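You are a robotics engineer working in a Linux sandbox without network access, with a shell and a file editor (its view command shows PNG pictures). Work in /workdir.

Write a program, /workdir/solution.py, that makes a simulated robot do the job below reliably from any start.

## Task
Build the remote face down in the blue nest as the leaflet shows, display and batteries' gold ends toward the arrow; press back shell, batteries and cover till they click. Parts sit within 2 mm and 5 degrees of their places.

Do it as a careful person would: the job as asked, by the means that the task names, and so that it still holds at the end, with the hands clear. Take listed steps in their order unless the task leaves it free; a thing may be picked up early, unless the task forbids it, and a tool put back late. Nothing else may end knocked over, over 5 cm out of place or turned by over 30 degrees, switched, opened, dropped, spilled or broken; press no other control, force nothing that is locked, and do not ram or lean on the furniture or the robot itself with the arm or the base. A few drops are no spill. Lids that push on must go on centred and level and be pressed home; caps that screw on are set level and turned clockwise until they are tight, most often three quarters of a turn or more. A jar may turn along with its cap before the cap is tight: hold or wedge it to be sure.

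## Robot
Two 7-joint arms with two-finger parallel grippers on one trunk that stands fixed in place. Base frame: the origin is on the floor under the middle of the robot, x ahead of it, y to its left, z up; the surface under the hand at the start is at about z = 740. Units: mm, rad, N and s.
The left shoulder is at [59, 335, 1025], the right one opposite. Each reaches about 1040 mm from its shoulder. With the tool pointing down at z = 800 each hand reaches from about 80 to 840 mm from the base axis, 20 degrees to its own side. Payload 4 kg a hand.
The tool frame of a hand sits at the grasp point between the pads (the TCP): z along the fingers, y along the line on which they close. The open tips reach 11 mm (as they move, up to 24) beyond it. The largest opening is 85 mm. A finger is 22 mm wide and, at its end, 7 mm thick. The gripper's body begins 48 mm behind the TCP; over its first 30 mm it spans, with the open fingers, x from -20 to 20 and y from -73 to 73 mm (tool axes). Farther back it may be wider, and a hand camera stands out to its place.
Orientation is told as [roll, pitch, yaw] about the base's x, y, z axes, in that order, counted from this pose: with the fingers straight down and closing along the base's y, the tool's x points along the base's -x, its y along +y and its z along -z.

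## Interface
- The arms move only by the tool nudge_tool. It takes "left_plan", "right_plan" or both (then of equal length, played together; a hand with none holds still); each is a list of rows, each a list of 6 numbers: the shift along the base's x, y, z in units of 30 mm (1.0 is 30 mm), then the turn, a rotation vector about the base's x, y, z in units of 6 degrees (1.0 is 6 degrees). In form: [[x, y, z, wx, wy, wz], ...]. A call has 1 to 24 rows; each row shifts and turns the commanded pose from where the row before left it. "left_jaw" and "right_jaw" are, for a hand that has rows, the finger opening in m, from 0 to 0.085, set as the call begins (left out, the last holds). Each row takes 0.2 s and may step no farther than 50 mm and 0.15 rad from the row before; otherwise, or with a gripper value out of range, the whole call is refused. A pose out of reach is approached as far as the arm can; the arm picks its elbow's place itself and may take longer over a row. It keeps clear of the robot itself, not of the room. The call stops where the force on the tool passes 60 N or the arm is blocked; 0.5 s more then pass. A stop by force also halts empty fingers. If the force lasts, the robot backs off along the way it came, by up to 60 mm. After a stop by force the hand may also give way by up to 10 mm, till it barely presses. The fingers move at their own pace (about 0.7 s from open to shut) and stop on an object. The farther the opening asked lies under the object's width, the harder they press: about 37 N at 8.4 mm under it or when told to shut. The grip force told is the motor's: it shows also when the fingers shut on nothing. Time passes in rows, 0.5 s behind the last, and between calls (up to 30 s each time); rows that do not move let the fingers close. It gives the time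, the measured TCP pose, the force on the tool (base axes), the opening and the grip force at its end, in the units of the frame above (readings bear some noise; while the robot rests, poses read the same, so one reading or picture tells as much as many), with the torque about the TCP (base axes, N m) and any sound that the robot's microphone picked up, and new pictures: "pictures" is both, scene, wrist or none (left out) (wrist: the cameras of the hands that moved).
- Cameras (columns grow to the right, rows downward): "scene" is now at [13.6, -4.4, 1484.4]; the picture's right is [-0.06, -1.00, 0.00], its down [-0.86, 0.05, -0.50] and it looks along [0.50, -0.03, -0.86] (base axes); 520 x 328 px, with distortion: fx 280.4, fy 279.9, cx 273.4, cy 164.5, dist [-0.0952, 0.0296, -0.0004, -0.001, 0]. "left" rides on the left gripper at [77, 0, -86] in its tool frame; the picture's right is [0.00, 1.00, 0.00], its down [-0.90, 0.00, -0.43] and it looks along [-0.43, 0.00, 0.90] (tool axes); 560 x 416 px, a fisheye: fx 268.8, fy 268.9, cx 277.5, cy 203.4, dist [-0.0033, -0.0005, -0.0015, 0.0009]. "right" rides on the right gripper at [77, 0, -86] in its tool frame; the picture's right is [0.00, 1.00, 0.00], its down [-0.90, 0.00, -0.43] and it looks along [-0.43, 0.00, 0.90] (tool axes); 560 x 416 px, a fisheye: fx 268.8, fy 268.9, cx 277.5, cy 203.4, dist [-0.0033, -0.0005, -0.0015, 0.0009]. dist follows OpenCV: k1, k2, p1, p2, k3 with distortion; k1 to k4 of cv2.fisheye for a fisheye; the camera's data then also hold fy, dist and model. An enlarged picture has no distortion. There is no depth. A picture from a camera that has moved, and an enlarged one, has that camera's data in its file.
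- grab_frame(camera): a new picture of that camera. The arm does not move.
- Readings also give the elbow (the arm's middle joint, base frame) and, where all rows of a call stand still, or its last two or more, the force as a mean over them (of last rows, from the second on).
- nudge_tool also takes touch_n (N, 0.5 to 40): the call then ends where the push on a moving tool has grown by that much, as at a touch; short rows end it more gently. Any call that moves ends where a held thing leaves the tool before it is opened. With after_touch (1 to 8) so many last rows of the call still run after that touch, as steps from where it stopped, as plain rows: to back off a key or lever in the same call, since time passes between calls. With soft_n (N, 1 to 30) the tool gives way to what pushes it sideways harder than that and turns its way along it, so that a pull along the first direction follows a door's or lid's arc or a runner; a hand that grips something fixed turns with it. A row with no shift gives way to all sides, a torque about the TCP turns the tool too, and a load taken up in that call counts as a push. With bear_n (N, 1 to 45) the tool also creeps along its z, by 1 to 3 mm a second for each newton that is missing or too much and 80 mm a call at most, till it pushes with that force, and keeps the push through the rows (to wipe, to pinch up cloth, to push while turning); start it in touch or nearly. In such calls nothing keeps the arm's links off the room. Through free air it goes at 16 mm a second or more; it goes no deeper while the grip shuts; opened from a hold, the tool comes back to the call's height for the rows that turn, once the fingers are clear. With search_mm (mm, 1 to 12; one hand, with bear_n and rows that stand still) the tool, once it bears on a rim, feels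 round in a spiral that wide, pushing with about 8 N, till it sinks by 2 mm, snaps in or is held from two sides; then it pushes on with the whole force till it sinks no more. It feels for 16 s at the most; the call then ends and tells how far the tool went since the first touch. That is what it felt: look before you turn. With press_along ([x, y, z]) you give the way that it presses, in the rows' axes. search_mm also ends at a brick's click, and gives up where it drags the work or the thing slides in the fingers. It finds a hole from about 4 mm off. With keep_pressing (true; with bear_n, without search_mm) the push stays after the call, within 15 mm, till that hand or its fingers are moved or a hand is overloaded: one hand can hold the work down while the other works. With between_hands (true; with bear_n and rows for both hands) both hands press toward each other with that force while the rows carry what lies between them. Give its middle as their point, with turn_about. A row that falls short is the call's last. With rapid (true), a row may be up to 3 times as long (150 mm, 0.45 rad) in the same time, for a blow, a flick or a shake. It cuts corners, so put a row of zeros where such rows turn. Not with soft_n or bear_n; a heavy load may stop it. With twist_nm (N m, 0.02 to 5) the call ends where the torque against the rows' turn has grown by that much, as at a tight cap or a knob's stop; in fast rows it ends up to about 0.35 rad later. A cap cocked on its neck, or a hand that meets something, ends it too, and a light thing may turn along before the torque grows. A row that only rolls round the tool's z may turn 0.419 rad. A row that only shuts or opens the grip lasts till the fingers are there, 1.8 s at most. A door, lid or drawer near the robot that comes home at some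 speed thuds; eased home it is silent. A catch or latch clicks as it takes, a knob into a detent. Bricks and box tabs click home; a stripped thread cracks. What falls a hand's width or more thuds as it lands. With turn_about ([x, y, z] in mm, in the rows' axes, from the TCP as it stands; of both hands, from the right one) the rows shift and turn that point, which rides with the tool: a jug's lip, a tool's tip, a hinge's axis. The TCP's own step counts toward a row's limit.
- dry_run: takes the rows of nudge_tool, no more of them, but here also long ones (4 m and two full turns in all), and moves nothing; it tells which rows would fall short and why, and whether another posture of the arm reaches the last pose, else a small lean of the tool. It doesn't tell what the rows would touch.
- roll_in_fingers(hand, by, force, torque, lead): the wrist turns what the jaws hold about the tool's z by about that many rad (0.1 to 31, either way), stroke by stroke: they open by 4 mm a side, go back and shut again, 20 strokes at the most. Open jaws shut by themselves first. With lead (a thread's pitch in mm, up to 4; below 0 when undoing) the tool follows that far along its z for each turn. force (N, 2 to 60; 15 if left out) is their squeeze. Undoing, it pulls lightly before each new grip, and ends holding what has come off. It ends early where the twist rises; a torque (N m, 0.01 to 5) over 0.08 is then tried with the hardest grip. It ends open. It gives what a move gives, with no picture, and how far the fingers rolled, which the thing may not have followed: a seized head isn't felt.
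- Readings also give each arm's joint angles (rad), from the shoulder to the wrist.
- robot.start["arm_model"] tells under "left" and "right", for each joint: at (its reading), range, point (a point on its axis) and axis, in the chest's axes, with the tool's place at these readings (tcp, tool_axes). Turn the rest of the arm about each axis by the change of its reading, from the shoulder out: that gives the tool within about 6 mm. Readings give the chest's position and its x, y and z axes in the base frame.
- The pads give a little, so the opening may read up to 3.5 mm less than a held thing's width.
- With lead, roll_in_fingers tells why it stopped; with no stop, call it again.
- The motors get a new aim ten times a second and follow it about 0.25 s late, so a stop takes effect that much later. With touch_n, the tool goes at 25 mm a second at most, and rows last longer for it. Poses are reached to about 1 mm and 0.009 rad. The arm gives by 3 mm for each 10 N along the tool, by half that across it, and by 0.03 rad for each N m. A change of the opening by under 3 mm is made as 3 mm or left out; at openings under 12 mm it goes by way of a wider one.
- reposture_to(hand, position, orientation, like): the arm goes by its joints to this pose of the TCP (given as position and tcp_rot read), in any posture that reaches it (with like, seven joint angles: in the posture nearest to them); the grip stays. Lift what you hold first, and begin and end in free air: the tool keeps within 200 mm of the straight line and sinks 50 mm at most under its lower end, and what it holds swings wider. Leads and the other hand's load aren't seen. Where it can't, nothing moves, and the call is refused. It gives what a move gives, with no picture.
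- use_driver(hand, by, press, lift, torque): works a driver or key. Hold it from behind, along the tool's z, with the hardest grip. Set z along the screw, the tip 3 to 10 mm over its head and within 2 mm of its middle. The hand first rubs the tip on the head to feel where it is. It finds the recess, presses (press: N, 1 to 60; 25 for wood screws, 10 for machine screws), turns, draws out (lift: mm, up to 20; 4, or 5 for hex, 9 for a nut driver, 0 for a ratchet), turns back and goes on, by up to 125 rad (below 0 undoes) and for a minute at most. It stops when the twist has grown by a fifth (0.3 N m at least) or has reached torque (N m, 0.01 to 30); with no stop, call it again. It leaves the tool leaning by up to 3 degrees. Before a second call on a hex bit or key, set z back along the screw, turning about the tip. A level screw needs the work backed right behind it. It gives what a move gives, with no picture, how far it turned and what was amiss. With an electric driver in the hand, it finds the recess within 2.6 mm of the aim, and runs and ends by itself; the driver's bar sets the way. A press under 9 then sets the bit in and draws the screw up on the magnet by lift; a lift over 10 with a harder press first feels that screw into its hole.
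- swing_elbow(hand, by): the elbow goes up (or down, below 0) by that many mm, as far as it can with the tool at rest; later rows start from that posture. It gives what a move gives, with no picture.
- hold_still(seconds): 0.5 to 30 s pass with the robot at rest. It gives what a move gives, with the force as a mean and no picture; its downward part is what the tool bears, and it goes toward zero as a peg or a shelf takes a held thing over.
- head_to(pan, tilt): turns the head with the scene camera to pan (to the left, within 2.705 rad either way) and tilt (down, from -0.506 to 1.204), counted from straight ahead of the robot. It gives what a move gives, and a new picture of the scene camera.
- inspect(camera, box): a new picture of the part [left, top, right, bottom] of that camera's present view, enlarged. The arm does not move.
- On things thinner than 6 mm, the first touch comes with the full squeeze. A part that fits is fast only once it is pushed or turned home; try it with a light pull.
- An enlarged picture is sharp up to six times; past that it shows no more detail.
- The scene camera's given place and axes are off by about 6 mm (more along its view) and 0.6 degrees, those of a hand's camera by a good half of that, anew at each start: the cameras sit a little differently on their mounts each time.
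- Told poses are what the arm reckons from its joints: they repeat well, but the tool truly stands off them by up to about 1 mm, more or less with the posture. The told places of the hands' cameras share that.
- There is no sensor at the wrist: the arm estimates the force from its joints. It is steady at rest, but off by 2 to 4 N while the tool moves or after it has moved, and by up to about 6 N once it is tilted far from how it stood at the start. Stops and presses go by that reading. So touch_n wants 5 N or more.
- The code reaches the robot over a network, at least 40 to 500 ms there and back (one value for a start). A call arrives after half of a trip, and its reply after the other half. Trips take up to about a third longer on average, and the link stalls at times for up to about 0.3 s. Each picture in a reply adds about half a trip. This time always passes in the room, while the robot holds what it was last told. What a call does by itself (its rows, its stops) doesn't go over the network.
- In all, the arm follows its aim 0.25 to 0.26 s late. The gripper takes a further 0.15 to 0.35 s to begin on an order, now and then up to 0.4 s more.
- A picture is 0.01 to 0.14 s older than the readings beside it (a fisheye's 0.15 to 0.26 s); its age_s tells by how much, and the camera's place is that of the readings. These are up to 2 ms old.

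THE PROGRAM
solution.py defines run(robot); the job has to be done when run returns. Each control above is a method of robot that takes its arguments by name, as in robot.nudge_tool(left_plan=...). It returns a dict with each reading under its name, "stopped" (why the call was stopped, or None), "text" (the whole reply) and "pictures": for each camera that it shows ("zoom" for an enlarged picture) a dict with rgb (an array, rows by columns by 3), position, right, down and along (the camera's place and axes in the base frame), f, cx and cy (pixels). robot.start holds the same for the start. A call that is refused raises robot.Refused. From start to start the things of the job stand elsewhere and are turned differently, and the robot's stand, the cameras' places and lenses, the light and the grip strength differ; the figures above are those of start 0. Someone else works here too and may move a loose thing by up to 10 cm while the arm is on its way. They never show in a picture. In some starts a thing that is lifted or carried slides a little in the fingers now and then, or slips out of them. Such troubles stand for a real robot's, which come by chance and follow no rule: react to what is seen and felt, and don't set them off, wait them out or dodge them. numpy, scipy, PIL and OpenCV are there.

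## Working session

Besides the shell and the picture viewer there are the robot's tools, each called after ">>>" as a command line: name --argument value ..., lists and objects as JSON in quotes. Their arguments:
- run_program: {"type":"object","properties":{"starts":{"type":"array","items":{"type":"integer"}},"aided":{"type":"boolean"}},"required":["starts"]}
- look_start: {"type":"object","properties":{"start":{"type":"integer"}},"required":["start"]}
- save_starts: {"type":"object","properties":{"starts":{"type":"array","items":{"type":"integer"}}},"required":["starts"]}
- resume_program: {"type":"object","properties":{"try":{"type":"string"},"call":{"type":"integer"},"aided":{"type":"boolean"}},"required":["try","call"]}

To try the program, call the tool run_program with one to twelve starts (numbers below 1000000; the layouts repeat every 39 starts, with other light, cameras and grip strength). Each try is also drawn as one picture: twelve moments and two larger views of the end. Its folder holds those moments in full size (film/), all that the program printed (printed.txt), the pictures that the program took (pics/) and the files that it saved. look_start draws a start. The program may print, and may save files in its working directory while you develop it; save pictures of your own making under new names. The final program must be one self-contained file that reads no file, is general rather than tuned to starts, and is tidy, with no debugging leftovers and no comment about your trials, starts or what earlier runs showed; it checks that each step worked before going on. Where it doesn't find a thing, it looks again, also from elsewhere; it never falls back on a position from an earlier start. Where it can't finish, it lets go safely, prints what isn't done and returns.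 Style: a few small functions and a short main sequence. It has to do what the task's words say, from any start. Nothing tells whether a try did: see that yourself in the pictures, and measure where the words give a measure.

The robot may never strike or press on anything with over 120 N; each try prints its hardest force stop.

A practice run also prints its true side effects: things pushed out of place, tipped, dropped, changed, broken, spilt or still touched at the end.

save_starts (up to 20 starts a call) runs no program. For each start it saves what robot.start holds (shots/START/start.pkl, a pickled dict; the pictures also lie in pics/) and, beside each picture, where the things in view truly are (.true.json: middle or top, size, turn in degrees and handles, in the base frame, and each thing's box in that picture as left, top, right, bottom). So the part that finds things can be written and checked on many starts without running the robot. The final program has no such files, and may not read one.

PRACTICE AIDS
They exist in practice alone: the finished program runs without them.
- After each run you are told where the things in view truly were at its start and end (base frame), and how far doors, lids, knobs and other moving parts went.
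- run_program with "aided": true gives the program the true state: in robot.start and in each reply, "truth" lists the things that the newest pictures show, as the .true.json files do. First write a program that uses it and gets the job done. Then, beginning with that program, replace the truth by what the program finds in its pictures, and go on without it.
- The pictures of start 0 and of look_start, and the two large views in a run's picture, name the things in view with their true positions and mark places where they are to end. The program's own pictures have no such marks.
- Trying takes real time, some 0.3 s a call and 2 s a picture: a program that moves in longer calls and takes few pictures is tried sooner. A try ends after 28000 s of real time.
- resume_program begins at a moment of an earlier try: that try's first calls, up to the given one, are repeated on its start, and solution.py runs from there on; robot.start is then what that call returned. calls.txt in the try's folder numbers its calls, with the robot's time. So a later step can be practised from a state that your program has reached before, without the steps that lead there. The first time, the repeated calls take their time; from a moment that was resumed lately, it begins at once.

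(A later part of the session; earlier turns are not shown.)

>>> run_program --starts '[8,11,14,23,16,7,0]' --aided true

```text
start 8: the program ran to its end; ended at 490 s after 219 calls; force stops 0; side effects: none; picture: runs/052_start8/film.png
truly, at the start (base frame, mm): front shell middle [625.0, 195.0, 756.0], turned -90.0 degrees; rubber keypad middle [412.0, 161.0, 743.0], turned -94.0 degrees; display middle [675.0, 276.0, 757.0], turned -90.0 degrees; circuit board middle [642.0, 306.0, 755.0], turned 90.0 degrees; infrared window middle [624.0, -214.0, 749.0], turned -104.0 degrees; back shell middle [568.0, -58.0, 753.0], turned 79.0 degrees; small battery middle [577.0, -156.0, 757.0], turned -90.0 degrees; small battery middle [577.0, -231.0, 757.0], turned -90.0 degrees; battery cover middle [787.0, -265.0, 743.0], turned 73.0 degrees; leaflet middle [879.0, 190.0, 873.0], turned -100.0 degrees
truly, at the end (base frame, mm): front shell middle [625.0, 60.0, 756.0], turned -90.0 degrees; rubber keypad middle [412.0, 161.0, 743.0], turned -94.0 degrees; display middle [671.0, 60.0, 755.0], turned -90.0 degrees; circuit board middle [463.0, -45.0, 746.0], turned -179.0 degrees; infrared window middle [624.0, -214.0, 749.0], turned -104.0 degrees; back shell middle [356.0, -104.0, 749.0], turned -90.0 degrees; small battery middle [577.0, -156.0, 757.0], turned -90.0 degrees; small battery middle [577.0, -231.0, 757.0], turned -90.0 degrees; battery cover middle [787.0, -265.0, 743.0], turned 73.0 degrees
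Not in place: keypad, infrared window, circuit board, back s

start 11: the program ran to its end; ended at 514 s after 213 calls; force stops 0; side effects: none; picture: runs/052_start11/film.png
truly, at the start (base frame, mm): front shell middle [422.0, 64.0, 744.0], turned -56.0 degrees; rubber keypad middle [534.0, 259.0, 750.0], turned -180.0 degrees; display middle [675.0, 275.0, 754.0], turned -90.0 degrees; circuit board middle [668.0, 295.0, 759.0], turned 39.0 degrees; infrared window middle [640.0, -240.0, 749.0], turned -87.0 degrees; back shell middle [538.0, -74.0, 753.0], turned 67.0 degrees; small battery middle [577.0, -156.0, 757.0], turned -90.0 degrees; small battery middle [577.0, -231.0, 757.0], turned -90.0 degrees; battery cover middle [642.0, 57.0, 755.0], turned -29.0 degrees
truly, at the end (base frame, mm): front shell middle [625.0, 60.0, 756.0], turned -90.0 degrees; rubber keypad middle [534.0, 259.0, 750.0], turned -180.0 degrees; display middle [669.0, 60.0, 755.0], turned -90.0 degrees; circuit board middle [508.0, 112.0, 746.0], turned -180.0 degrees; infrared window middle [640.0, -240.0, 749.0], turned -87.0 degrees; back shell middle [538.0, -74.0, 753.0], turned 67.0 degrees; small battery middle [577.0, -156.0, 757.0], turned -90.0 degrees; small battery middle [577.0, -231.0, 757.0], turned -90.0 degrees; battery cover middle [390.0, -70.0, 743.0], turned -90.0 degrees
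Not in place: keypad, infrared window, circuit board, back s

start 14: the program ran to its end; ended at 667 s after 263 calls; force stops 0; side effects: none; picture: runs/052_start14/film.png
truly, at the start (base frame, mm): front shell middle [492.0, 287.0, 744.0], turned 17.0 degrees; rubber keypad middle [563.0, 153.0, 743.0], turned -121.0 degrees; display middle [775.0, 325.0, 754.0], turned -90.0 degrees; circuit board middle [744.0, 309.0, 759.0], turned 119.0 degrees; infrared window middle [721.0, -141.0, 749.0], turned -86.0 degrees; back shell middle [531.0, -66.0, 749.0], turned -148.0 degrees; small battery middle [677.0, -106.0, 757.0], turned -90.0 degrees; small battery middle [677.0, -181.0, 757.0], turned -90.0 degrees; battery cover middle [729.0, 162.0, 753.0], turned 51.0 degrees
truly, at the end (base frame, mm): front shell middle [725.0, 110.0, 756.0], turned -90.0 degrees; rubber keypad middle [526.0, 176.0, 743.0], turned -90.0 degrees; display middle [771.0, 110.0, 755.0], turned -90.0 degrees; circuit board middle [573.0, 44.0, 746.0], turned -129.0 degrees; infrared window middle [721.0, -141.0, 749.0], turned -86.0 degrees; back shell middle [531.0, -66.0, 749.0], turned -148.0 degrees; small battery middle [677.0, -106.0, 757.0], turned -90.0 degrees; small battery middle [677.0, -181.0, 757.0], turned -90.0 degrees; battery cover middle [453.0, 71.0, 743.0], turned -90.0 degrees
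Not in place: keypad, infrared window, circuit board, back s

start 23: the program ran to its end; ended at 1084 s after 583 calls; force stops 0; side effects: none; picture: runs/052_start23/film.png
truly, at the start (base frame, mm): front shell middle [477.0, -38.0, 744.0], turned -5.0 degrees; rubber keypad middle [724.0, 358.0, 743.0], turned -8.0 degrees; display middle [675.0, 175.0, 754.0], turned -90.0 degrees; circuit board middle [690.0, 219.0, 758.0], turned -14.0 degrees; infrared window middle [605.0, -290.0, 749.0], turned -66.0 degrees; back shell middle [407.0, -408.0, 749.0], turned 72.0 degrees; small battery middle [577.0, -256.0, 757.0], turned -90.0 degrees; small battery middle [577.0, -331.0, 757.0], turned -90.0 degrees; battery cover middle [610.0, -12.0, 755.0], turned -154.0 degrees; leaflet middle [846.0, 22.0, 873.0], turned -90.0 degrees
truly, at the end (base frame, mm): front shell middle [625.0, -40.0, 756.0], turned -90.0 degrees; rubber keypad middle [724.0, 358.0, 743.0], turned -8.0 degrees; display middle [668.0, -40.0, 763.0], turned -90.0 degrees; circuit board middle [683.0, 3.0, 764.0], turned -14.0 degrees; back shell middle [407.0, -408.0, 749.0], turned 72.0 degrees; small battery middle [577.0, -256.0, 757.0], turned -90.0 degrees; small battery middle [577.0, -331.0, 757.0], turned -90.0 degrees; battery cover middle [391.0, -1.0, 743.0], turned 90.0 degrees
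Not in place: display, keypad, infrared window, circuit boar

start 16: the program ran to its end; ended at 980 s after 263 calls; force stops 0; side effects: none; picture: runs/052_start16/film.png
truly, at the start (base frame, mm): front shell middle [671.0, 294.0, 756.0], turned -139.0 degrees; rubber keypad middle [601.0, 88.0, 755.0], turned 164.0 degrees; display middle [675.0, 325.0, 754.0], turned -90.0 degrees; circuit board middle [523.0, 400.0, 750.0], turned -19.0 degrees; infrared window middle [622.0, -153.0, 749.0], turned -98.0 degrees; back shell middle [625.0, -25.0, 753.0], turned -90.0 degrees; small battery middle [577.0, -106.0, 757.0], turned -90.0 degrees; small battery middle [577.0, -181.0, 757.0], turned -90.0 degrees; battery cover middle [439.0, -244.0, 743.0], turned -109.0 degrees; leaflet middle [874.0, 153.0, 873.0], turned -84.0 degrees
truly, at the end (base frame, mm): front shell middle [623.0, 112.0, 758.0], turned -92.0 degrees; rubber keypad middle [460.0, 0.0, 743.0], turned -90.0 degrees; display middle [668.0, 111.0, 755.0], turned -92.0 degrees; circuit board middle [523.0, 400.0, 750.0], turned -19.0 degrees; infrared window middle [622.0, -153.0, 749.0], turned -98.0 degrees; back shell middle [625.0, -25.0, 753.0], turned -90.0 degrees; small battery middle [577.0, -106.0, 757.0], turned -90.0 degrees; small battery middle [577.0, -181.0, 757.0], turned -90.0 degrees; battery cover middle [439.0, -244.0, 743.0], turned -109.0 degrees
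Not in place: keypad, infrared window, circuit board, back s

start 7: the program ran to its end; ended at 1225 s after 553 calls; force stops 0; side effects: none; picture: runs/052_start7/film.png
truly, at the start (base frame, mm): front shell middle [657.0, 246.0, 756.0], turned 174.0 degrees; rubber keypad middle [639.0, -13.0, 747.0], turned -95.0 degrees; display middle [675.0, 275.0, 754.0], turned -90.0 degrees; circuit board middle [688.0, 465.0, 746.0], turned 60.0 degrees; infrared window middle [691.0, -240.0, 749.0], turned -60.0 degrees; back shell middle [410.0, -185.0, 749.0], turned 173.0 degrees; small battery middle [577.0, -156.0, 757.0], turned -90.0 degrees; small battery middle [577.0, -231.0, 757.0], turned -90.0 degrees; battery cover middle [460.0, 72.0, 743.0], turned 9.0 degrees; leaflet middle [884.0, -68.0, 873.0], turned -103.0 degrees
truly, at the end (base frame, mm): front shell middle [442.0, -62.0, 750.0], turned 177.0 degrees; rubber keypad middle [639.0, -13.0, 747.0], turned -95.0 degrees; display middle [461.0, -32.0, 745.0], turned -90.0 degrees; circuit board middle [688.0, 465.0, 746.0], turned 60.0 degrees; back shell middle [404.0, -203.0, 749.0], turned 176.0 degrees; small battery middle [577.0, -156.0, 757.0], turned -90.0 degrees; small battery middle [577.0, -231.0, 757.0], turned -90.0 degrees; battery cover middle [460.0, 72.0, 743.0], turned 9.0 degrees
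Not in place: display, keypad, infrared window, circuit boar

start 0: the program ran to its end; ended at 1901 s after 929 calls; force stops 0; side effects: none; picture: runs/052_start0/film.png
truly, at the start (base frame, mm): front shell middle [703.0, 242.0, 757.0], turned 122.0 degrees; rubber keypad middle [466.0, 88.0, 743.0], turned 180.0 degrees; display middle [725.0, 275.0, 754.0], turned -90.0 degrees; circuit board middle [653.0, 429.0, 750.0], turned -125.0 degrees; infrared window middle [676.0, -205.0, 749.0], turned -86.0 degrees; back shell middle [674.0, -80.0, 753.0], turned -85.0 degrees; small battery middle [627.0, -156.0, 757.0], turned -90.0 degrees; small battery middle [627.0, -231.0, 757.0], turned -90.0 degrees; battery cover middle [702.0, -355.0, 743.0], turned 117.0 degrees
truly, at the end (base frame, mm): front shell middle [419.0, -34.0, 745.0], turned 121.0 degrees; rubber keypad middle [466.0, 88.0, 743.0], turned 180.0 degrees; display middle [441.0, -1.0, 743.0], turned -90.0 degrees; circuit board middle [653.0, 429.0, 750.0], turned -125.0 degrees; infrared window middle [676.0, -205.0, 749.0], turned -86.0 degrees; back shell middle [674.0, -80.0, 753.0], turned -85.0 degrees; small battery middle [627.0, -156.0, 757.0], turned -90.0 degrees; small battery middle [627.0, -231.0, 757.0], turned -90.0 degrees; battery cover middle [702.0, -355.0, 743.0], turned 117.0 degrees
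Not in place: display, keypad, infrared window, circuit boar
```

```bash
cd /workdir; cat lg.sh; grep -vE "fit (check|drift|follow|pick|measure)" runs/052_start16/dbg.txt | sed -n '12,200p' | cut -c1-190
```

```text
#!/bin/sh
# lg.sh RUN from-pattern nlines : compact log
awk -v p="$2" '$0~p{f=1} f' runs/$1/dbg.txt | grep -vE "fit (check|drift|follow)" | sed -E 's/ +/ /g; s/\[ /[/g; s/np.float64//; s/array//; s/stopped in row [0-9]+ \((left|right) hand\): /!/; s/the force on the tool changed.*/touch/' | cut -c1-${4:-150} | head -${3:-40}
    back shell BACK [  -0.4 -135.2   -7.7    0.1    0.    -0.4]
    first battery BATTERY [ -47.5 -291.     4.9    0.     0.1   -0.1]
    second battery BATTERY [ -47.7 -215.9    4.9   -0.    -0.1    0. ]
    battery cover COVER [-185.9 -354.5  -11.1  161.4   -0.6   -0. ]
locate front shell 
      => front shell FRONT [ 45.7 184.   -0.4 -49.4   0.3   0.5] 
locate display 
      => display DISPLAY [ 49.5 214.8  -0.3  -0.    0.8   0.5] 
      caught [-20.8  23.   -0.1  49.4   1.    0. ] wedged False
untangle front shell 
  set_aside front shell 
    pick front shell ('left', array([-57.1,   0. ,  22.5,   0. ,  12. ,   0. ]), 50.6, np.float64(1.5))
      mv l t145 [  8.6 227.2  21.8 -49.6  12.1   0.6] miss [0.3 0.2 0.2] F [0.9, 0.0, 0.2] w 56.3 0.1   
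      mv l t147 [  8.6 227.3  22.  -49.5  12.    0.6] miss  F [0.9, -0.2, 0.6] w 50.4 19.1   
      mv l t164 [-257.2 -110.7   11.     0.1   11.9    0.1] miss [-0.1 -0.4  3.9] F [0.8, 1.6, 0.6] w 50.4 19.5 stopped in row 13 (left hand): the force on the tool changed by as much as was
      mv l t166 [-257.2 -110.8   11.    -0.4   11.9    0.1] miss  F [1.0, 0.0, -0.4] w 56.0 0.0   
locate front shell 
      => front shell FRONT [-200.2 -110.9  -12.2   -0.3    0.2   -0.7] 
locate display 
      => display DISPLAY [-221.3  -87.7  -12.1   49.4   -0.2    0.5] 
      caught [-21.2  23.1   0.4  49.7  -0.9   0.8] wedged True
untangle front shell 
  brace front shell 
    set_aside front shell 
      pick front shell ('left', array([-57.1,  -0. ,  22.6,   0. ,  12. ,   0. ]), 50.6, np.float64(2.1))
      mv l t198 [-257.  -110.7    9.8   -0.7   12.2   -0.8] miss [ 0.6 -0.  -0.1] F [0.5, -0.4, 0.5] w 56.8 0.1   
      mv l t200 [-257.1 -110.6   11.3   -0.7   12.1   -0.6] miss  F [0.4, -0.2, 2.1] w 50.4 19.6   
      mv l t215 [-133.   109.9   11.3  -90.3   12.    -0.2] miss [-0.1  0.   2. ] F [-0.5, 0.7, 5.0] w 50.4 19.4   
      mv l t217 [-133.2  110.3   11.5  -90.3   12.    -0.1] miss  F [0.0, 0.4, 0.7] w 55.7 0.1   
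locate front shell 
      => front shell FRONT [-134.2   52.8  -11.8  -91.2    0.    -0.1] 
locate display 
      => display DISPLAY [-110.7   73.2  -12.   -41.3   -0.4    0.1] 
      caught [-20.9  23.1  -0.1  49.9  -0.5   0.2] wedged True
untangle front shell 
  push_out front shell 
      mv l t244 [-139.    74.2   16.6   -1.3   22.2    0. ] miss [0.1 0.1 4.5] F [0.7, -0.5, 0.1] w 9.9 0.0 stopped in row 6 (left hand): the force on the tool changed by as much as was aske
      mv l t245 [-138.9   73.6   16.2   -1.4   22.2   -0.1] miss [ 0.1 -0.6  5.6] F [-2.0, 0.3, 11.0] w 9.9 0.0   
      mv l t250 [-124.6   73.7   15.9   -1.5   24.5    0.1] miss [-13.6   0.1   5.3] F [-24.8, 3.6, 17.4] w 10.9 1.4   
      mv l t254 [-120.7   74.    15.8   -1.7   26.7    0.5] miss [-26.5   0.8   5.2] F [-32.2, 1.3, 13.5] w 10.4 1.0   
      mv l t276 [-119.6   73.9   15.8   -1.8   26.9    0.5] miss [-27.8   0.7   5.2] F [-33.6, 0.2, 12.0] w 10.9 1.2   
      mv l t298 [-119.    74.1   16.    -1.6   26.9    0.5] miss [-27.9   0.9   5.4] F [-33.6, 0.0, 11.9] w 11.2 1.0   
      mv l t320 [-117.7   73.8   16.    -1.6   26.9    0.5] miss [-27.9   0.7   5.4] F [-33.6, 0.1, 11.8] w 11.2 1.9   
      mv l t341 [-117.1   73.8   16.1   -1.6   26.9    0.5] miss [-27.9   0.7   5.5] F [-33.5, 0.1, 11.9] w 11.5 1.6   
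      mv l t363 [-116.5   74.    15.9   -1.6   26.9    0.5] miss [-28.    0.9   5.3] F [-33.5, 0.2, 11.9] w 11.5 2.6   
      mv l t384 [-115.9   73.9   16.    -1.5   26.6    0.7] miss [-28.    0.8   5.4] F [-33.1, -0.9, 12.5] w 11.5 16.1   
      mv l t406 [-115.4   73.6   16.    -1.5   26.6    0.7] miss [-28.    0.5   5.4] F [-33.1, -0.9, 12.6] w 11.5 16.1   
      mv l t428 [-114.7   73.5   16.3   -1.8   26.9    0.3] miss [-28.    0.4   5.7] F [-33.6, -1.1, 12.7] w 11.2 16.4   
      mv l t449 [-114.2   73.2   16.4   -1.9   26.9    0.3] miss [-28.    0.1   5.8] F [-33.5, -2.2, 13.0] w 11.2 15.9   
      mv l t471 [-113.    72.3   16.4   -1.8   26.9    0.3] miss [-27.9  -0.7   5.8] F [-33.2, -2.0, 14.0] w 11.2 15.7   
      mv l t492 [-112.3   71.8   16.6   -1.9   26.9    0.2] miss [-27.9  -1.2   6. ] F [-33.5, -2.8, 14.4] w 11.2 15.4   
      mv l t514 [-111.5   71.5   16.6   -1.9   26.9    0.1] miss [-27.9  -1.5   6. ] F [-33.3, -2.7, 14.5] w 10.9 15.1   
      mv l t536 [-110.6   70.7   16.4   -1.8   26.6    0.3] miss [-28.1  -2.3   5.8] F [-33.6, -3.7, 13.7] w 10.9 25.8   
      mv l t562 [-114.3   69.9   16.8   -1.8   22.5   -0.7] miss [-2.8 -3.7  6.2] F [0.0, -0.8, 2.1] w 9.9 0.0 stopped in row 17 (left hand): the held thing left the tool; the commanded pose
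      mv l t564 [-113.7   70.6   41.5   -1.7   22.4   -0.6] miss [ 0.6  0.7 -0.3] F [-0.5, -0.2, -1.2] w 10.4 0.0   
locate front shell 
      => front shell FRONT [-120.6   51.1  -12.2  -90.    -0.1    1.2] 
locate display 
      => display DISPLAY [-86.5  72.8 -12.3 -30.6   0.8  -0.3] 
      caught [-21.7  34.1  -0.7  59.4   1.9  -0.8] wedged True
untangle front shell 
  push_out front shell 
      mv l t589 [-114.7   70.    16.6   -0.1   20.6   -0.1] miss [0.4 0.1 4.8] F [0.7, -0.1, -0.9] w 11.2 0.0 stopped in row 6 (left hand): the force on the tool changed by as much as was as
      mv l t590 [-114.7   69.9   15.8   -0.1   20.6    0. ] miss [ 0.  -0.1  5.2] F [-2.2, 1.3, 10.1] w 11.2 0.5   
      mv l t595 [-109.1   69.7   15.8   -0.1   24.6    0. ] miss [-22.4  -0.3   5.2] F [-30.8, 2.6, 14.2] w 15.2 15.0   
      mv l t598 [-108.7   69.7   15.9   -0.3   25.5    0.1] miss [-27.6  -0.3   5.3] F [-32.9, -0.2, 13.1] w 15.2 14.8   
      mv l t619 [-107.6   70.3   16.1   -0.5   25.8    0.4] miss [-27.9   0.3   5.5] F [-31.5, -0.5, 11.7] w 13.6 16.1   
      mv l t641 [-107.    70.4   16.2   -0.5   25.7    0.5] miss [-28.    0.4   5.6] F [-30.7, -0.6, 12.3] w 13.6 16.1   
      mv l t663 [-105.5   70.6   16.4   -0.7   25.8    0.5] miss [-27.8   0.6   5.8] F [-31.1, -0.5, 11.9] w 13.6 15.5   
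      mv l t684 [-104.6   70.3   16.1   -0.4   25.6    0.5] miss [-27.9   0.3   5.5] F [-30.4, -0.6, 12.6] w 13.6 15.9   
      mv l t706 [-102.9   70.1   16.8   -0.4   25.6    0.5] miss [-27.9   0.1   6.2] F [-31.0, -1.0, 12.5] w 13.1 15.5   
      mv l t728 [-101.3   70.1   17.    -0.5   25.7    0.6] miss [-27.8   0.1   6.4] F [-30.2, -0.3, 13.2] w 13.1 15.0   
      mv l t750 [-99.1  70.2  17.5  -0.5  25.9   0.5] miss [-27.7   0.2   6.9] F [-31.1, -0.4, 12.3] w 12.8 24.8   
      mv l t771 [-97.3  70.1  17.5  -0.4  25.8   0.5] miss [-27.9   0.1   6.9] F [-30.7, -0.1, 12.6] w 12.5 24.7   
      mv l t793 [-67.5  67.6  19.2  -0.1  19.9  -0.6] miss [64.3 -2.4  8.6] F [0.9, -0.9, 2.0] w 11.2 0.1 stopped in row 1 (left hand): the held thing left the tool; the commanded pose is no
      mv l t795 [-66.6  68.8  44.    0.   19.9  -0.6] miss [ 0.9  1.2 -0.2] F [1.5, -0.3, -1.3] w 10.9 0.2   
locate front shell 
      => front shell FRONT [-121.    51.2  -11.3  -90.     0.     2. ] 
locate keypad 
      => keypad KEYPAD [ -23.8  -21.8    0.1 -105.8   -2.6    0.7] off [ -10.8  -21.8    1.  -105.8   -2.6    0.7]
set_aside keypad 
  pick keypad ('left', array([ 0., -0., 23.,  0.,  0.,  0.]), 42.5, np.float64(-0.1))
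      mv l t821 [ -23.8  -20.7   21.8 -105.7   -2.7    0.7] miss [-0.1  0.3 -0.6] F [0.5, 1.3, -0.1] w 48.3 0.0   
      mv l t823 [ -23.2  -20.    22.3 -105.7   -2.5    0.7] miss  F [0.1, 4.0, 2.6] w 41.6 6.6   
      mv l t838 [-165.6 -110.5   10.4    0.     0.1    0. ] miss [ 0.5 -0.3  3.2] F [1.0, 1.5, 1.7] w 41.6 7.2 stopped in row 13 (left hand): the force on the tool changed by as much as was 
      mv l t839 [-165.5 -110.6   10.4    0.     0.1   -0.1] miss  F [1.4, 1.1, 1.0] w 48.0 0.2   
locate front shell 
      => front shell FRONT [-121.    51.1  -11.4  -90.     0.1    2.3] 
pick front shell ('left', array([-36. ,   0. ,  21.7,  -0. ,   0. ,   0. ]), 50.6, np.float64(3.1))
      mv l t861 [-121.3   86.6   13.1  -90.    -0.1    2.5] miss [ 0.4 -0.7  3.4] F [1.0, 1.7, 2.3] w 57.3 0.3 stopped in row 8 (left hand): the force on the tool changed by as much as was a
      mv l t864 [-121.3   87.7   14.4  -90.    -0.2    2.5] miss  F [0.2, 1.0, 4.3] w 47.7 1.1   
      mv l t866 [-121.6   87.7   12.7  -90.    -0.1    2.6] miss  F [0.1, 1.7, 4.4] w 56.8 1.0   
Setback: the grip on the front shell missed
locate front shell 
      => front shell FRONT [-121.1   50.7  -11.3  -89.5   -0.1    2.1] 
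pick front shell ('left', array([-12. ,   0. ,  21.6, 180. ,   0. ,   0. ]), 50.6, np.float64(1.4))
      mv l t884 [-121.5   62.7   12.5   90.6   -0.1   -2.7] miss [ 0.6 -0.1  3.7] F [-0.1, 2.2, 2.0] w 56.3 0.5 stopped in row 8 (left hand): the force on the tool changed by as much as was 
      mv l t886 [-120.6   62.6   14.3   90.4   -0.1   -2.2] miss  F [-0.6, 2.0, 7.7] w 47.2 1.2   
      mv l t889 [-120.4   62.6   14.7   90.6   -0.1   -2.2] miss  F [0.0, 1.4, 1.0] w 56.3 0.1   
      mv l t891 [-121.7   62.7   26.3   90.6    0.    -2.2] miss [-1.   0.1 -2.8] F [0.4, 1.3, -0.2] w 56.3 0.1   
Setback: the grip on the front shell missed
locate front shell 
      => front shell FRONT [-120.8   51.1  -11.1  -89.8    0.1    2.6] 
pick front shell ('left', array([-2.1,  0. , 22.9, -0. , 12. , -0. ]), 50.6, np.float64(3.5))
      mv l t909 [-121.1   53.4   11.   -89.4   12.     2.7] miss [0.7 0.1 1.3] F [1.4, 1.2, 3.5] w 56.3 0.8   
      mv l t911 [-121.7   53.    12.3  -89.5   11.8    2.7] miss  F [-0.3, 0.9, 7.5] w 50.4 18.4   
insert  
      mv l t928 [-1.3  0.4 23.5 -0.5 12.8  0.1] miss [-0.   0.4  2.8] F [-0.9, 0.5, 4.6] w 50.4 18.1   
      mv l t930 [-1.3  0.6 23.6 -0.6 12.8 -0.1] miss  F [0.5, 0.2, -0.3] w 55.7 0.1   
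locate front shell 
      => front shell FRONT [ 0.2  0.4 -0.3 -0.1 -0.2 -0.1] off [ 0.2  0.4 -0.3 -0.1 -0.2 -0.1]
locate display 
      => display DISPLAY [-21.8  61.6  -5.3  81.4  12.8  -6.7] 
pick display ('left', array([-12.3,   0. ,  24.4,  -0. , -12. ,  -0. ]), 38, np.float64(0.6))
      mv l t953 [-25.9  55.5  19.7  82.8   1.   -6.6] miss [-0.1 -0.1 -0.5] F [0.6, 2.6, 1.5] w 44.5 0.1   
      mv l t955 [-25.7  55.3  20.   82.8   1.   -6.6] miss  F [0.5, 2.4, 1.4] w 38.1 18.3   
insert  
      mv l t967 [ 34.1   0.2  28.4  -0.1 -12.3  -0.1] miss [ 0.4 -0.2  7.5] F [0.9, 2.7, 2.1] w 38.1 18.0 stopped in row 6 (left hand): the force on the tool changed by as much as was asked;
      mv l t969 [ 33.2   0.2  29.3   0.1 -11.8  -0.8] miss  F [0.8, 1.2, 1.0] w 43.2 0.1   
locate display 
      => display DISPLAY [43.2  0.3  1.1 -2.   1.   0.1] off [-1.7 -0.1  0.4 -0.7  1.   0.1]
Giving up: trial ends
Not in place: keypad, infrared window, circuit board, back shell, first battery, second battery, battery cover
cpu 34 MB 428 pictures 63 done ['front shell', 'display']
```

```bash
cd /workdir && ./lg.sh 052_start7 "^locate front" 150 170 | grep -vE "fit |^locate"
```

```text
 => front shell FRONT [32. 186.3 -0.1 -95.5 0.2 0.2] 
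 => display DISPLAY [49.8 215.1 0.4 0. 0.2 0.1] 
 caught [-30.4 15. 0.4 95.5 0.5 0. ] wedged False
untangle front shell 
 set_aside front shell 
 pick front shell ('left', ([0. , -0. , 21.3, -0. , 0. , -0. ]), 50.6, (-0.2))
 mv l t139 [32.6 185.5 20.3 -95.4 0.4 0.2] miss [0.1 -0.2 -0.2] F [-1.2, -1.4, 2.3] w 56.3 0.1 
 mv l t142 [32.9 185.4 20.6 -95.6 0.4 0.3] miss F [-1.1, -1.4, 2.8] w 50.4 18.5 
 mv l t157 [-200.7 -94.7 8.9 -0. 0.1 0. ] miss [-0.6 -0.2 3.2] F [-0.6, 1.0, 1.2] w 50.4 18.2 !touch
 mv l t159 [-199.8 -94.8 8.9 -0.5 0.1 0. ] miss F [-1.5, -0.6, -0.2] w 56.3 0.1 
 => front shell FRONT [-200.8 -94.3 -12.2 -0.2 -0.1 -0.6] 
 => display DISPLAY [-231.8 -79.5 -12. 94.8 -0.1 -1.6] 
 caught [-31. 14.6 0.5 95. -0.8 -1.6] wedged True
untangle front shell 
 brace front shell 
 set_aside front shell 
 pick front shell ('right', ([0. , -0. , 21.6, -0. , 0. , 0. ]), 50.6, (1.2))
 mv r t191 [-200.6 -95.2 8.6 -0.4 0. -0.8] miss [-0.2 0.1 -0.1] F [0.5, 1.3, -0.4] w 57.1 0.0 
 mv r t193 [-200.4 -95. 9.6 -0.3 -0.1 -0.6] miss F [-0.3, 1.5, 2.2] w 50.4 17.3 
 mv r t203 [-132.7 -104.8 9.2 -89.7 -0.1 -0.2] miss [0.2 0.7 1.4] F [-2.0, 1.7, 1.5] w 50.4 18.5 
 mv r t204 [-132.9 -105.2 8.4 -89.7 -0.1 0.3] miss F [1.8, 1.8, -0.4] w 56.0 0.1 
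 => front shell FRONT [-133.2 -105.5 -12.1 -89.4 -0.4 0.7] 
 => display DISPLAY [-118.3 -74.2 -11.9 5.5 -0.4 -0.7] 
 caught [-31.1 15.3 0.3 94.9 0.3 -0.2] wedged True
untangle front shell 
 push_out front shell 
 mv r t225 [-144.3 -74.4 15.6 0.3 21.5 -0.5] miss [0.7 -0.1 4.4] F [0.4, 2.5, 2.4] w 0.0 15.9 !touch
 mv r t226 [-144.4 -74.2 15.1 0.4 21.5 -0.5] miss [-0.1 0.2 5.5] F [-2.0, 0.5, 11.9] w 0.0 16.3 
 mv r t231 [-129. -72.2 15. 1.2 23. -0.4] miss [-12.7 1.8 5.4] F [-19.1, -0.2, 13.8] w 0.0 15.8 
 mv r t235 [-128. -71.6 15.2 1.8 25.3 -0.8] miss [-27.1 2.3 5.6] F [-36.6, -1.6, 17.9] w 0.0 15.6 
 mv r t257 [-127.2 -71.2 15.1 1.8 25.5 -0.9] miss [-27.9 2.7 5.5] F [-37.1, -1.0, 17.0] w 0.0 16.2 
 mv r t279 [-126.6 -71. 15. 1.7 25.5 -0.9] miss [-28. 2.8 5.4] F [-37.6, -0.2, 17.4] w 0.0 16.3 
 mv r t300 [-126.5 -70.8 15. 1.7 25.6 -0.9] miss [-28. 3. 5.4] F [-37.3, 0.1, 17.6] w 0.0 16.0 
 mv r t322 [-126.4 -70.5 15.2 1.7 25.6 -0.9] miss [-28.1 3.3 5.6] F [-37.4, 0.3, 17.7] w 0.0 15.2 
 mv r t344 [-126.4 -70.5 15.3 1.7 25.6 -0.9] miss [-28.1 3.3 5.7] F [-37.4, 0.2, 17.7] w 0.0 15.9 
 mv r t376 [-188.7 -73.9 15.1 0.6 20.9 -0.2] miss [2.7 1. 5.5] F [5.2, 3.0, 9.0] w 0.0 16.2 
 mv r t378 [-192.2 -75.2 35. 0.6 21.3 -0.4] miss [-0.8 -0.3 0.4] F [0.3, 2.2, -1.7] w 0.0 21.1 
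 => front shell FRONT [-177.3 -103.3 -11.9 -88.5 -0.1 0.4] 
pick front shell ('right', ([0. , 0. , 21.3, -0. , 0. , 0. ]), 50.6, (-0.0))
 mv r t394 [-176.8 -103.2 8.6 -88.5 0. 0.4] miss [0.2 0.2 -0.1] F [1.1, 0.6, 0.4] w 56.8 0.0 
 mv r t396 [-176.9 -103.1 9.6 -88.3 -0.2 0.5] miss F [-1.8, 1.0, 2.8] w 50.4 17.3 
insert 
 mv r t408 [-0.1 0.6 23.8 0.1 -0.1 -0. ] miss [-0.2 0.6 5.5] F [-0.2, 0.5, 0.6] w 50.4 17.1 !touch
 mv r t410 [0.1 -0.2 24.7 0. -0.5 -0.3] miss F [0.6, 2.0, -1.9] w 55.7 0.1 
 => front shell FRONT [-0. 0. 0.9 0.2 -0.1 3. ] off [-0. 0. 0.9 0.2 -0.1 3. ]
 => display DISPLAY [-31.4 16.9 2. 93.5 -1.7 -0.4] 
set_aside display 
 pick display ('left', ([0. , -0. , 23.4, -90. , 0. , 0. ]), 44, (7.5))
 mv l t453 [-31.4 17.6 24.2 3.3 -0.4 1.9] miss [0.2 -0.3 -0.5] F [-1.0, -0.5, 0.7] w 50.4 0.0 
 mv l t456 [-31.5 17.5 25.5 3.3 -0.4 1.3] miss F [-0.5, -1.4, 1.8] w 44.5 17.7 
 mv l t470 [-164.8 -95.3 17.3 -90.4 -0.2 -0.5] miss [0.4 -0.6 8.8] F [-1.2, -0.7, 0.2] w 44.5 17.9 !touch
 mv l t472 [-165.3 -94.4 18.6 -89.8 0.4 -0.5] miss F [-1.0, -1.0, 0.4] w 48.7 0.1 
 => display DISPLAY [-166.2 -94.4 -8.1 0.2 -0.3 -5.4] 
set_aside display 
 pick display ('right', ([-0. , 0. , 22.4, 90. , 0. , 0. ]), 44, (-0.0))
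 mv r t503 [-165.9 -92.8 14.8 89.5 5.3 -0.4] miss [0.2 0.2 1.2] F [-0.5, 0.1, 4.2] w 50.4 0.2 
 mv r t505 [-165.5 -92.2 17.2 89.7 5.3 -0.2] miss F [0.0, 1.9, 0.9] w 40.9 0.0 !the held thing left the tool; the commanded pose is now the 
Setback: the right arm did not get through: !the held thing left the tool; the commanded pose is now the measured one
 => display DISPLAY [-162.6 -95.5 -7.7 -0.6 1.2 -6.2] 
set_aside display 
 pick display ('right', ([0. , -0. , 22.4, -90. , 0. , 0. ]), 44, (0.0))
 mv r t524 [-161.3 -92.6 14.5 -90.6 -6.4 -1. ] miss [0.5 0.1 1.4] F [0.6, 1.8, 1.3] w 50.1 0.1 
 mv r t526 [-161.5 -92.2 15.6 -90.6 -6.4 -1.4] miss F [-1.9, 2.7, 3.6] w 44.5 17.2 
 mv r t533 [-165. -94.1 17.1 -90.1 -0.3 -0.1] miss [0.3 0.2 8.6] F [0.3, 0.5, 1.8] w 44.5 17.6 !touch
 mv r t536 [-165.3 -94.4 17.8 -90.1 0.2 -0.1] miss F [-0.8, 3.1, 0.1] w 48.7 0.2 
 => display DISPLAY [-165.3 -94.8 -8.1 0.1 0.6 -6.1] 
set_aside display 
 pick display ('right', ([-0. , 0. , 22.4, -90. , 0. , 0. ]), 44, (0.0))
 mv r t550 [-164.4 -92.4 14.3 -89.6 -6.2 -0.8] miss [0.7 0. 1.5] F [1.1, 2.7, 3.2] w 50.4 1.0 
 mv r t552 [-165.4 -91.7 17.3 -89.8 -5.8 -0.6] miss F [0.3, 0.8, -1.8] w 40.3 0.1 !the held thing left the tool; the commanded pose is now the 
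Setback: the right arm did not get through: !the held thing left the tool; the commanded pose is now the measured one
 => display DISPLAY [-162.1 -94.9 -8.5 0.5 1.3 -6. ] 
set_aside display 
 pick display ('right', ([-0. , -0. , 23.2, 180. , 0. , 0. ]), 38, (0.1))
 mv r t568 [-161.5 -92.4 21.2 -179.6 -0.9 5.5] miss [0.4 0.1 8.7] F [-0.8, 2.4, 2.3] w 44.5 0.1 !touch
 mv r t570 [-161.6 -90.9 22. -179.4 -1.3 5.7] miss F [0.3, 2.4, 1.5] w 34.7 0.7 
 mv r t573 [-161.5 -90.8 22.1 -179.4 -1.3 5.6] miss F [0.9, 0.8, -2.7] w 44.5 0.1 
Setback: the grip on the display missed
 => display DISPLAY [-162.7 -96.6 -8.3 0.5 1. -5.6] 
set_aside display 
 pick display ('right', ([0. , -0. , 23.2, -0. , 0. , -0. ]), 38, (0.1))
 mv r t596 [-161.5 -93.4 21. 0.5 0.6 -5.4] miss [0.5 0.5 8.4] F [0.0, 0.1, 2.4] w 44.5 0.0 !touch
 mv r t598 [-162.1 -91.4 21.9 0.6 0.9 -5.4] miss F [1.1, 2.2, 2.1] w 34.7 0.8 
 mv r t599 [-161.6 -93.2 20.8 0.5 0.8 -5.7] miss F [0.5, 1.8, 2.5] w 44.0 0.1 
Setback: the grip on the display missed
 => display DISPLAY [-163.2 -98.5 -8. 0.5 0.3 -5.9] 
set_aside display 
 pick display ('right', ([-15.7, -0. , 24.4, 0. , 12. , 0. ]), 38, (3.2))
 mv r t618 [-178.2 -95.5 16.6 -0.9 12.2 -5.7] miss [0.5 0.3 2.4] F [0.0, 1.9, 6.5] w 44.8 0.7 
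 mv r t621 [-177.5 -95.7 18.2 -1. 11.9 -5.8] miss F [-0.1, -0.2, 7.7] w 38.1 17.1 
 mv r t622 [-178.4 -96.1 26.1 -0.9 12.1 -5.8] miss [-0.9 -0.4 -4.1] F [1.8, 0.6, -1.5] w 38.1 16.8 
 mv r t626 [-180.7 -94.6 19.7 -0.4 11.7 0. ] miss [-0.8 0. 8.4] F [1.2, 2.7, -0.3] w 34.4 0.1 !the held thing left the tool; the commanded pose is now the 
 mv r t629 [-179.2 -94.6 21.2 -0.3 11.7 0.6] miss F [1.2, 2.4, -0.4] w 43.7 0.2 
 => display DISPLAY [-166.1 -91.3 -8.3 1.2 0.3 -5.9] 
set_aside display 
 pick display ('right', ([-15.7, 0. , 24.4, 0. , 12. , -0. ]), 38, (3.2))
 mv r t645 [-181.4 -88.4 17.2 0. 12.3 -6. ] miss [0.2 0.4 3.3] F [1.0, -0.1, 3.1] w 44.0 0.1 !touch
 mv r t647 [-180.9 -87.8 18.4 0.1 12. -5.9] miss F [0.4, 0.1, 2.1] w 38.1 17.2 
 mv r t652 [-180.4 -94.9 23.3 -0.4 11.8 -0.1] miss [-0. -0.3 11.5] F [0.8, 3.3, 3.1] w 30.0 0.1 !the held thing left the tool; the commanded pose is now the 
 mv r t655 [-180.6 -94.7 24.6 -0.4 11.8 -0. ] miss F [-1.2, 1.5, 0.6] w 43.1 0.1 
 => display DISPLAY [-165.9 -96.7 -7.9 0.4 0.2 -6.2] 
set_aside display 
 pick display ('right', ([-15.7, 0. , 24.4, 0. , 12. , 0. ]), 38, (3.2))
 mv r t674 [-180.9 -93. 17. -1.3 12.2 -6. ] miss [0.6 0.7 2.8] F [0.4, 2.4, 5.2] w 44.8 0.1 
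 mv r t676 [-180.1 -93.4 18.3 -1.2 12. -5.7] miss F [-1.2, 1.6, 6.7] w 38.1 18.0 
 mv r t678 [-181.2 -94.2 26.3 -1.3 12.1 -6.1] miss [-1.1 -0.9 -4. ] F [1.4, 2.4, -2.0] w 38.1 17.7 
 mv r t682 [-179.5 -94.5 21. -0.3 12.2 0.5] miss [0.1 0.4 9.6] F [-0.9, 2.9, 3.8] w 30.5 0.5 !the held thing left the tool; the commanded pose is now the 
 mv r t685 [-179.7 -94.5 21.8 -0.3 12.2 0.6] miss F [0.2, 2.9, -0.2] w 42.8 0.0 
 => display DISPLAY [-165.2 -91.5 -8.4 0.6 0.3 -5.8] 
set_aside display 
 pick display ('right', ([-15.7, 0. , 24.4, -0. , 12. , -0. ]), 38, (3.2))
 mv r t700 [-181.3 -89. 17.5 -0.7 12.5 -5.9] miss [-0.3 -0.2 3.7] F [-0.6, 0.4, 2.3] w 43.7 0.1 !touch
 mv r t702 [-181. -88.6 18.4 -0.2 12.3 -5.6] miss F [0.7, 1.8, 2.5] w 38.1 17.2 
 mv r t708 [-181. -94.4 20.7 0.2 12.1 0.4] miss [0.1 0.3 8.8] F [0.5, 3.7, 0.8] w 34.4 0.1 !the held thing left the tool; the commanded pose is now the 
 mv r t710 [-181. -94.5 21.6 0.2 12.1 0.4] miss F [0.3, 2.2, -1.2] w 43.1 0.0 
```

```bash
cd /workdir && ./lg.sh 052_start0 "^locate front" 400 150 | grep -vE "fit |^locate" | awk '/push_out/{c++} c>=1' | head -95 | cut -c1-140
```

```text
 push_out front shell 
 mv r t244 [-153.8 -73.2 17.4 -85.1 20.8 2.4] miss [0.2 0.2 4.7] F [-0.2, -1.0, 0.3] w 20.4 0.2 !touch
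 mv r t245 [-153.5 -73. 16.9 -85.1 20.9 2.5] miss [0.3 0.2 5.5] F [-2.4, -2.6, 9.5] w 20.4 0.9 
 mv r t250 [-151.8 -96.9 17.2 -84.9 21.4 2.6] miss [-0. 4.2 5.8] F [-2.6, 4.9, 8.6] w 20.4 0.9 
 mv r t261 [-150.8 -41.2 16.9 -85.3 20.1 2.8] miss [5.9 -8.6 5.5] F [2.1, -13.1, 9.3] w 18.1 0.6 
 mv r t263 [-157.2 -33.4 36.2 -84.9 21. 2.5] miss [-0.4 -0.8 -0.2] F [-0.6, -1.6, -3.1] w 20.7 0.0 
 => front shell FRONT [-111.5 -69.7 -11.4 -4.4 0.5 -0.7] 
pick front shell ('left', ([0. , 0. , 21.3, 0. , 0. , 0. ]), 50.6, (0.0))
 mv l t286 [-111.6 -69. 8.1 -4.4 0.5 -0.9] miss [0. 0.2 -1. ] F [2.5, 0.7, 1.2] w 57.0 0.0 
 mv l t289 [-111.4 -69.3 9.5 -3.9 0.5 -1. ] miss F [1.7, 1.2, 3.1] w 50.3 17.6 
insert 
 mv l t299 [0.1 0.4 23.4 0.4 -0.1 -0.9] miss [-0. 0.3 5.5] F [2.0, 1.5, -0.3] w 50.3 17.2 !touch
 mv l t302 [-0.6 0. 24.2 0. -0.1 -0.1] miss F [2.6, 0.2, -0.1] w 55.5 0.0 
 => front shell FRONT [-0.5 0. 1.5 -0.2 -0.2 -4.1] off [-0.5 0. 1.5 -0.2 -0.2 -4.1]
pick front shell ('left', ([0. , -0. , 21.3, 0. , 0. , 0. ]), 50.6, (-0.0))
 mv l t322 [-0.9 1.8 21.7 -0.2 -0.1 -4.2] miss [-0.1 0. -0.4] F [1.7, 0.4, 0.1] w 56.2 0.1 
 mv l t324 [-0.6 1.6 22.7 -0.2 0. -4.3] miss F [2.3, 0.3, 2.8] w 50.3 17.4 
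insert 
 mv l t333 [-0.3 -0.3 24.7 -0.3 -0.2 -0.4] miss [-0.2 -0.1 7. ] F [2.4, 0.4, 0.6] w 50.3 16.6 !touch
 mv l t336 [0.1 0.5 25.5 0.3 -0.2 -0.3] miss F [1.1, 0.7, 1.0] w 55.5 0.2 
 => front shell FRONT [-0. 0.1 1.7 -0.1 -0.2 -4.1] off [-0. 0.1 1.7 -0.1 -0.2 -4.1]
pick front shell ('left', ([-0. , 0. , 21.3, -0. , 0. , -0. ]), 50.6, (-0.0))
 mv l t351 [-0.2 1.4 21.8 -0. 0.2 -3.8] miss [0.1 -0.2 -0.3] F [2.0, 1.7, 0.2] w 56.2 0.0 
 mv l t353 [-0.3 1.5 23.1 -0.1 0.1 -4. ] miss F [3.2, 1.3, 4.0] w 50.3 17.7 
insert 
 mv l t362 [0.2 -0.5 24.9 0. -0.2 0.5] miss [0.6 -0.2 6.9] F [2.7, -0.5, 0.7] w 50.3 17.6 !touch
 mv l t365 [-1.1 0.4 26.3 0. 0.3 0.5] miss F [0.4, 0.6, -0.6] w 55.5 0.0 
 => front shell FRONT [-0.6 0.1 1.3 -0.1 -0.2 -4.2] off [-0.6 0.1 1.3 -0.1 -0.2 -4.2]
pick front shell ('left', ([0. , -0. , 21.5, -0. , 0. , 0. ]), 50.6, (0.7))
 mv l t385 [-0.4 2. 22.3 -0.1 -0.2 -4.2] miss [0. 0.4 0.1] F [2.7, 0.8, -0.9] w 56.2 0.0 
 mv l t388 [-0.5 2. 22.8 -0.1 -0.2 -4.3] miss F [3.9, 1.3, -0.4] w 50.3 17.7 
insert 
 mv l t397 [0.6 0.2 23.5 -0.1 -0.6 -0.6] miss [0.6 0.2 5.9] F [2.3, 0.4, -0.5] w 50.3 17.5 !touch
 mv l t400 [-0.6 0. 24.2 -0.1 -0.6 -0.1] miss F [2.6, 0.1, 0.0] w 55.9 0.1 
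 => front shell FRONT [-0.7 -0. 1.7 -0.1 -0.1 -4.2] off [-0.7 -0. 1.7 -0.1 -0.1 -4.2]
pick front shell ('left', ([0. , -0. , 21.3, -0. , 0. , -0. ]), 50.6, (-0.0))
 mv l t416 [-1.2 1.4 21.7 0.2 -0.1 -4.1] miss [-0.4 -0.2 -0.4] F [3.3, 1.5, -0.8] w 57.0 0.1 
 mv l t418 [-1. 1.6 22.5 -0.3 0. -4.2] miss F [2.7, 0.0, 1.1] w 50.3 17.8 
insert 
 mv l t427 [-0.1 0.2 22.9 -0.3 -0.1 -0.5] miss [0.2 0.3 5.5] F [2.2, 0.3, 2.2] w 50.3 18.2 !touch
 mv l t430 [0.1 0.1 24.4 0.2 -0.2 0.3] miss F [2.1, 0.0, 0.0] w 55.9 0.0 
 => front shell FRONT [0.2 0.1 1.4 -0.2 -0.2 -4. ] off [0.2 0.1 1.4 -0.2 -0.2 -4. ]
pick front shell ('left', ([0. , -0. , 21.4, -0. , 0. , -0. ]), 50.6, (0.0))
 mv l t451 [0.4 2.1 22. 0. -0.2 -4.2] miss [0.2 0.4 -0. ] F [1.7, -0.2, 0.2] w 57.4 0.1 
 mv l t453 [0.2 1.7 22.6 0.1 -0.1 -3.9] miss F [1.7, 0.9, 1.4] w 50.3 17.8 
insert 
 mv l t462 [0.1 0.1 23.2 -0. -0.4 -0.9] miss [0.2 -0.1 5.9] F [1.9, -0.1, -0.5] w 50.3 17.4 !touch
 mv l t466 [0. 0.5 24.8 -0. -1. -0.4] miss F [2.6, -0.2, -0.2] w 55.9 0.0 
 => front shell FRONT [-0.2 0.1 1.8 0.1 -0. -4.1] off [-0.2 0.1 1.8 0.1 -0. -4.1]
pick front shell ('left', ([0. , 0. , 21.3, 0. , 0. , 0. ]), 50.6, (-0.0))
 mv l t481 [0. 2.5 21.3 0.1 0.1 -4. ] miss [0.3 0.6 -0.9] F [1.1, 0.0, 1.1] w 57.4 0.0 
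 mv l t483 [0.1 1.8 22.5 0.1 0. -4.2] miss F [0.8, 0.2, 1.7] w 50.3 17.1 
insert 
 mv l t492 [0.2 -0.5 24.3 -0. 0. -0.2] miss [0.3 -0.5 6.9] F [1.8, 0.1, 0.4] w 50.3 17.2 !touch
 mv l t495 [-0.5 0.8 25.2 -0. 0. -0.2] miss F [1.7, -0.5, 0.1] w 55.9 0.2 
 => front shell FRONT [-0.2 -0.2 1.5 -0.2 -0.1 -4. ] off [-0.2 -0.2 1.5 -0.2 -0.1 -4. ]
pick front shell ('left', ([0. , -0. , 21.4, 0. , 0. , -0. ]), 50.6, (0.0))
 mv l t515 [0. 1.3 21.9 -0.1 -0.2 -3.8] miss [0.3 -0.1 -0.1] F [1.4, 1.3, 0.2] w 57.4 0.0 
 mv l t518 [-0.1 1.1 22.6 -0. -0.1 -3.9] miss F [1.6, 0.6, 1.3] w 50.3 17.7 
insert 
 mv l t527 [0.6 -0.7 23.7 0. 0.1 0.3] miss [0.4 -0.4 6.3] F [0.1, -0.4, 1.2] w 50.3 17.8 !touch
 mv l t530 [0.5 0.4 24.5 0. -0.4 0.3] miss F [1.4, 1.0, -0.6] w 55.9 0.0 
 => front shell FRONT [-0.3 0.3 1.6 -0. -0.2 -4.2] off [-0.3 0.3 1.6 -0. -0.2 -4.2]
pick front shell ('left', ([0. , -0. , 21.3, 0. , 0. , -0. ]), 50.6, (-0.0))
 mv l t545 [-0.1 1.9 22.1 -0. -0.3 -4.3] miss [0.3 0. 0. ] F [1.5, 0.0, 0.4] w 57.4 0.0 
 mv l t548 [-0.6 1.8 22.5 -0. -0.2 -4.3] miss F [1.8, 0.2, 0.8] w 50.3 17.9 
insert 
 mv l t557 [0.3 -0.6 23.9 -0. -0.3 -0.5] miss [0.6 -0.7 6.3] F [0.9, 1.0, 1.2] w 50.3 18.2 !touch
 mv l t560 [-0.9 0.3 24.9 -0. -0.8 0. ] miss F [1.7, 0.4, -0.2] w 55.9 0.0 
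 => front shell FRONT [-0.5 0.3 1.4 -0.1 -0.2 -4. ] off [-0.5 0.3 1.4 -0.1 -0.2 -4. ]
pick front shell ('left', ([0. , -0. , 21.4, -0. , 0. , 0. ]), 50.6, (0.3))
 mv l t580 [-0.4 1.9 21.5 0. 0.1 -3.9] miss [0.2 0. -0.5] F [2.6, -0.2, -0.3] w 57.0 0.0 
 mv l t582 [-0.4 1.7 22.8 -0. 0.1 -4. ] miss F [1.9, 0.9, -0.4] w 50.3 17.9 
insert 
 mv l t592 [0.7 -0.1 23.3 0.1 -0.1 -0.6] miss [0.9 -0. 5.8] F [0.9, 1.1, 0.6] w 50.3 17.6 !touch
 mv l t595 [-0.9 -0.2 24.4 0.1 -0.1 -0.1] miss F [1.4, -0.3, -0.4] w 55.9 0.0 
 => front shell FRONT [-0.6 0.1 1.6 -0.1 -0.2 -4.2] off [-0.6 0.1 1.6 -0.1 -0.2 -4.2]
pick front shell ('left', ([0. , -0. , 21.3, -0. , 0. , -0. ]), 50.6, (0.0))
 mv l t611 [-0.6 1.4 22.4 -0. -0.1 -4. ] miss [0.6 -0.3 0.3] F [0.8, 0.5, -0.1] w 57.0 0.0 
 mv l t613 [-0.4 1.4 23. -0. -0. -4.1] miss F [0.8, 0.5, 0.8] w 50.3 17.4 
insert 
 mv l t622 [0.5 0. 23.4 0. 0.6 0.3] miss [0.5 0.2 5.5] F [1.8, 0.9, 0.8] w 50.3 17.2 !touch
 mv l t626 [-0.6 -0.3 24.7 -0. -0.2 0.8] miss F [2.8, 0.9, 0.6] w 55.5 0.1 
 => front shell FRONT [-0.7 0.1 1.4 -0.3 -0.2 -4.1] off [-0.7 0.1 1.4 -0.3 -0.2 -4.1]
pick front shell ('left', ([0. , -0. , 21.4, -0. , 0. , -0. ]), 50.6, (0.2))
 mv l t646 [-0.4 1.4 21.8 -0.3 -0.2 -4.2] miss [0.5 -0.4 -0.2] F [2.9, 0.7, 0.6] w 56.2 0.1 
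 mv l t648 [-1. 1.7 22.4 -0.2 -0.1 -4.2] miss F [3.7, 1.5, 0.2] w 50.7 18.2 
insert 
 mv l t657 [-0.5 -0.2 22.9 -0.2 0.4 -0.3] miss [-0.3 -0.1 5.8] F [0.7, 0.3, -0.4] w 50.3 17.9 !touch
 mv l t660 [0.1 -0.6 24.1 -0.2 -0.1 0.1] miss F [2.8, 0.7, 0.7] w 56.2 0.0 
 => front shell FRONT [-0.2 -0.3 1.8 0. -0.1 -4.1] off [-0.2 -0.3 1.8 0. -0.1 -4.1]
pick front shell ('left', ([0. , 0. , 21.3, 0. , 0. , 0. ]), 50.6, (-0.0))
 mv l t675 [-0.5 2. 21.9 0. -0.4 -4.3] miss [-0.2 0.4 -0.3] F [0.5, 0.2, 1.0] w 57.4 0.0 
 mv l t678 [0. 1.9 23. -0. -0.3 -4.4] miss F [1.2, 0.3, 1.0] w 50.3 18.0 
insert 
```

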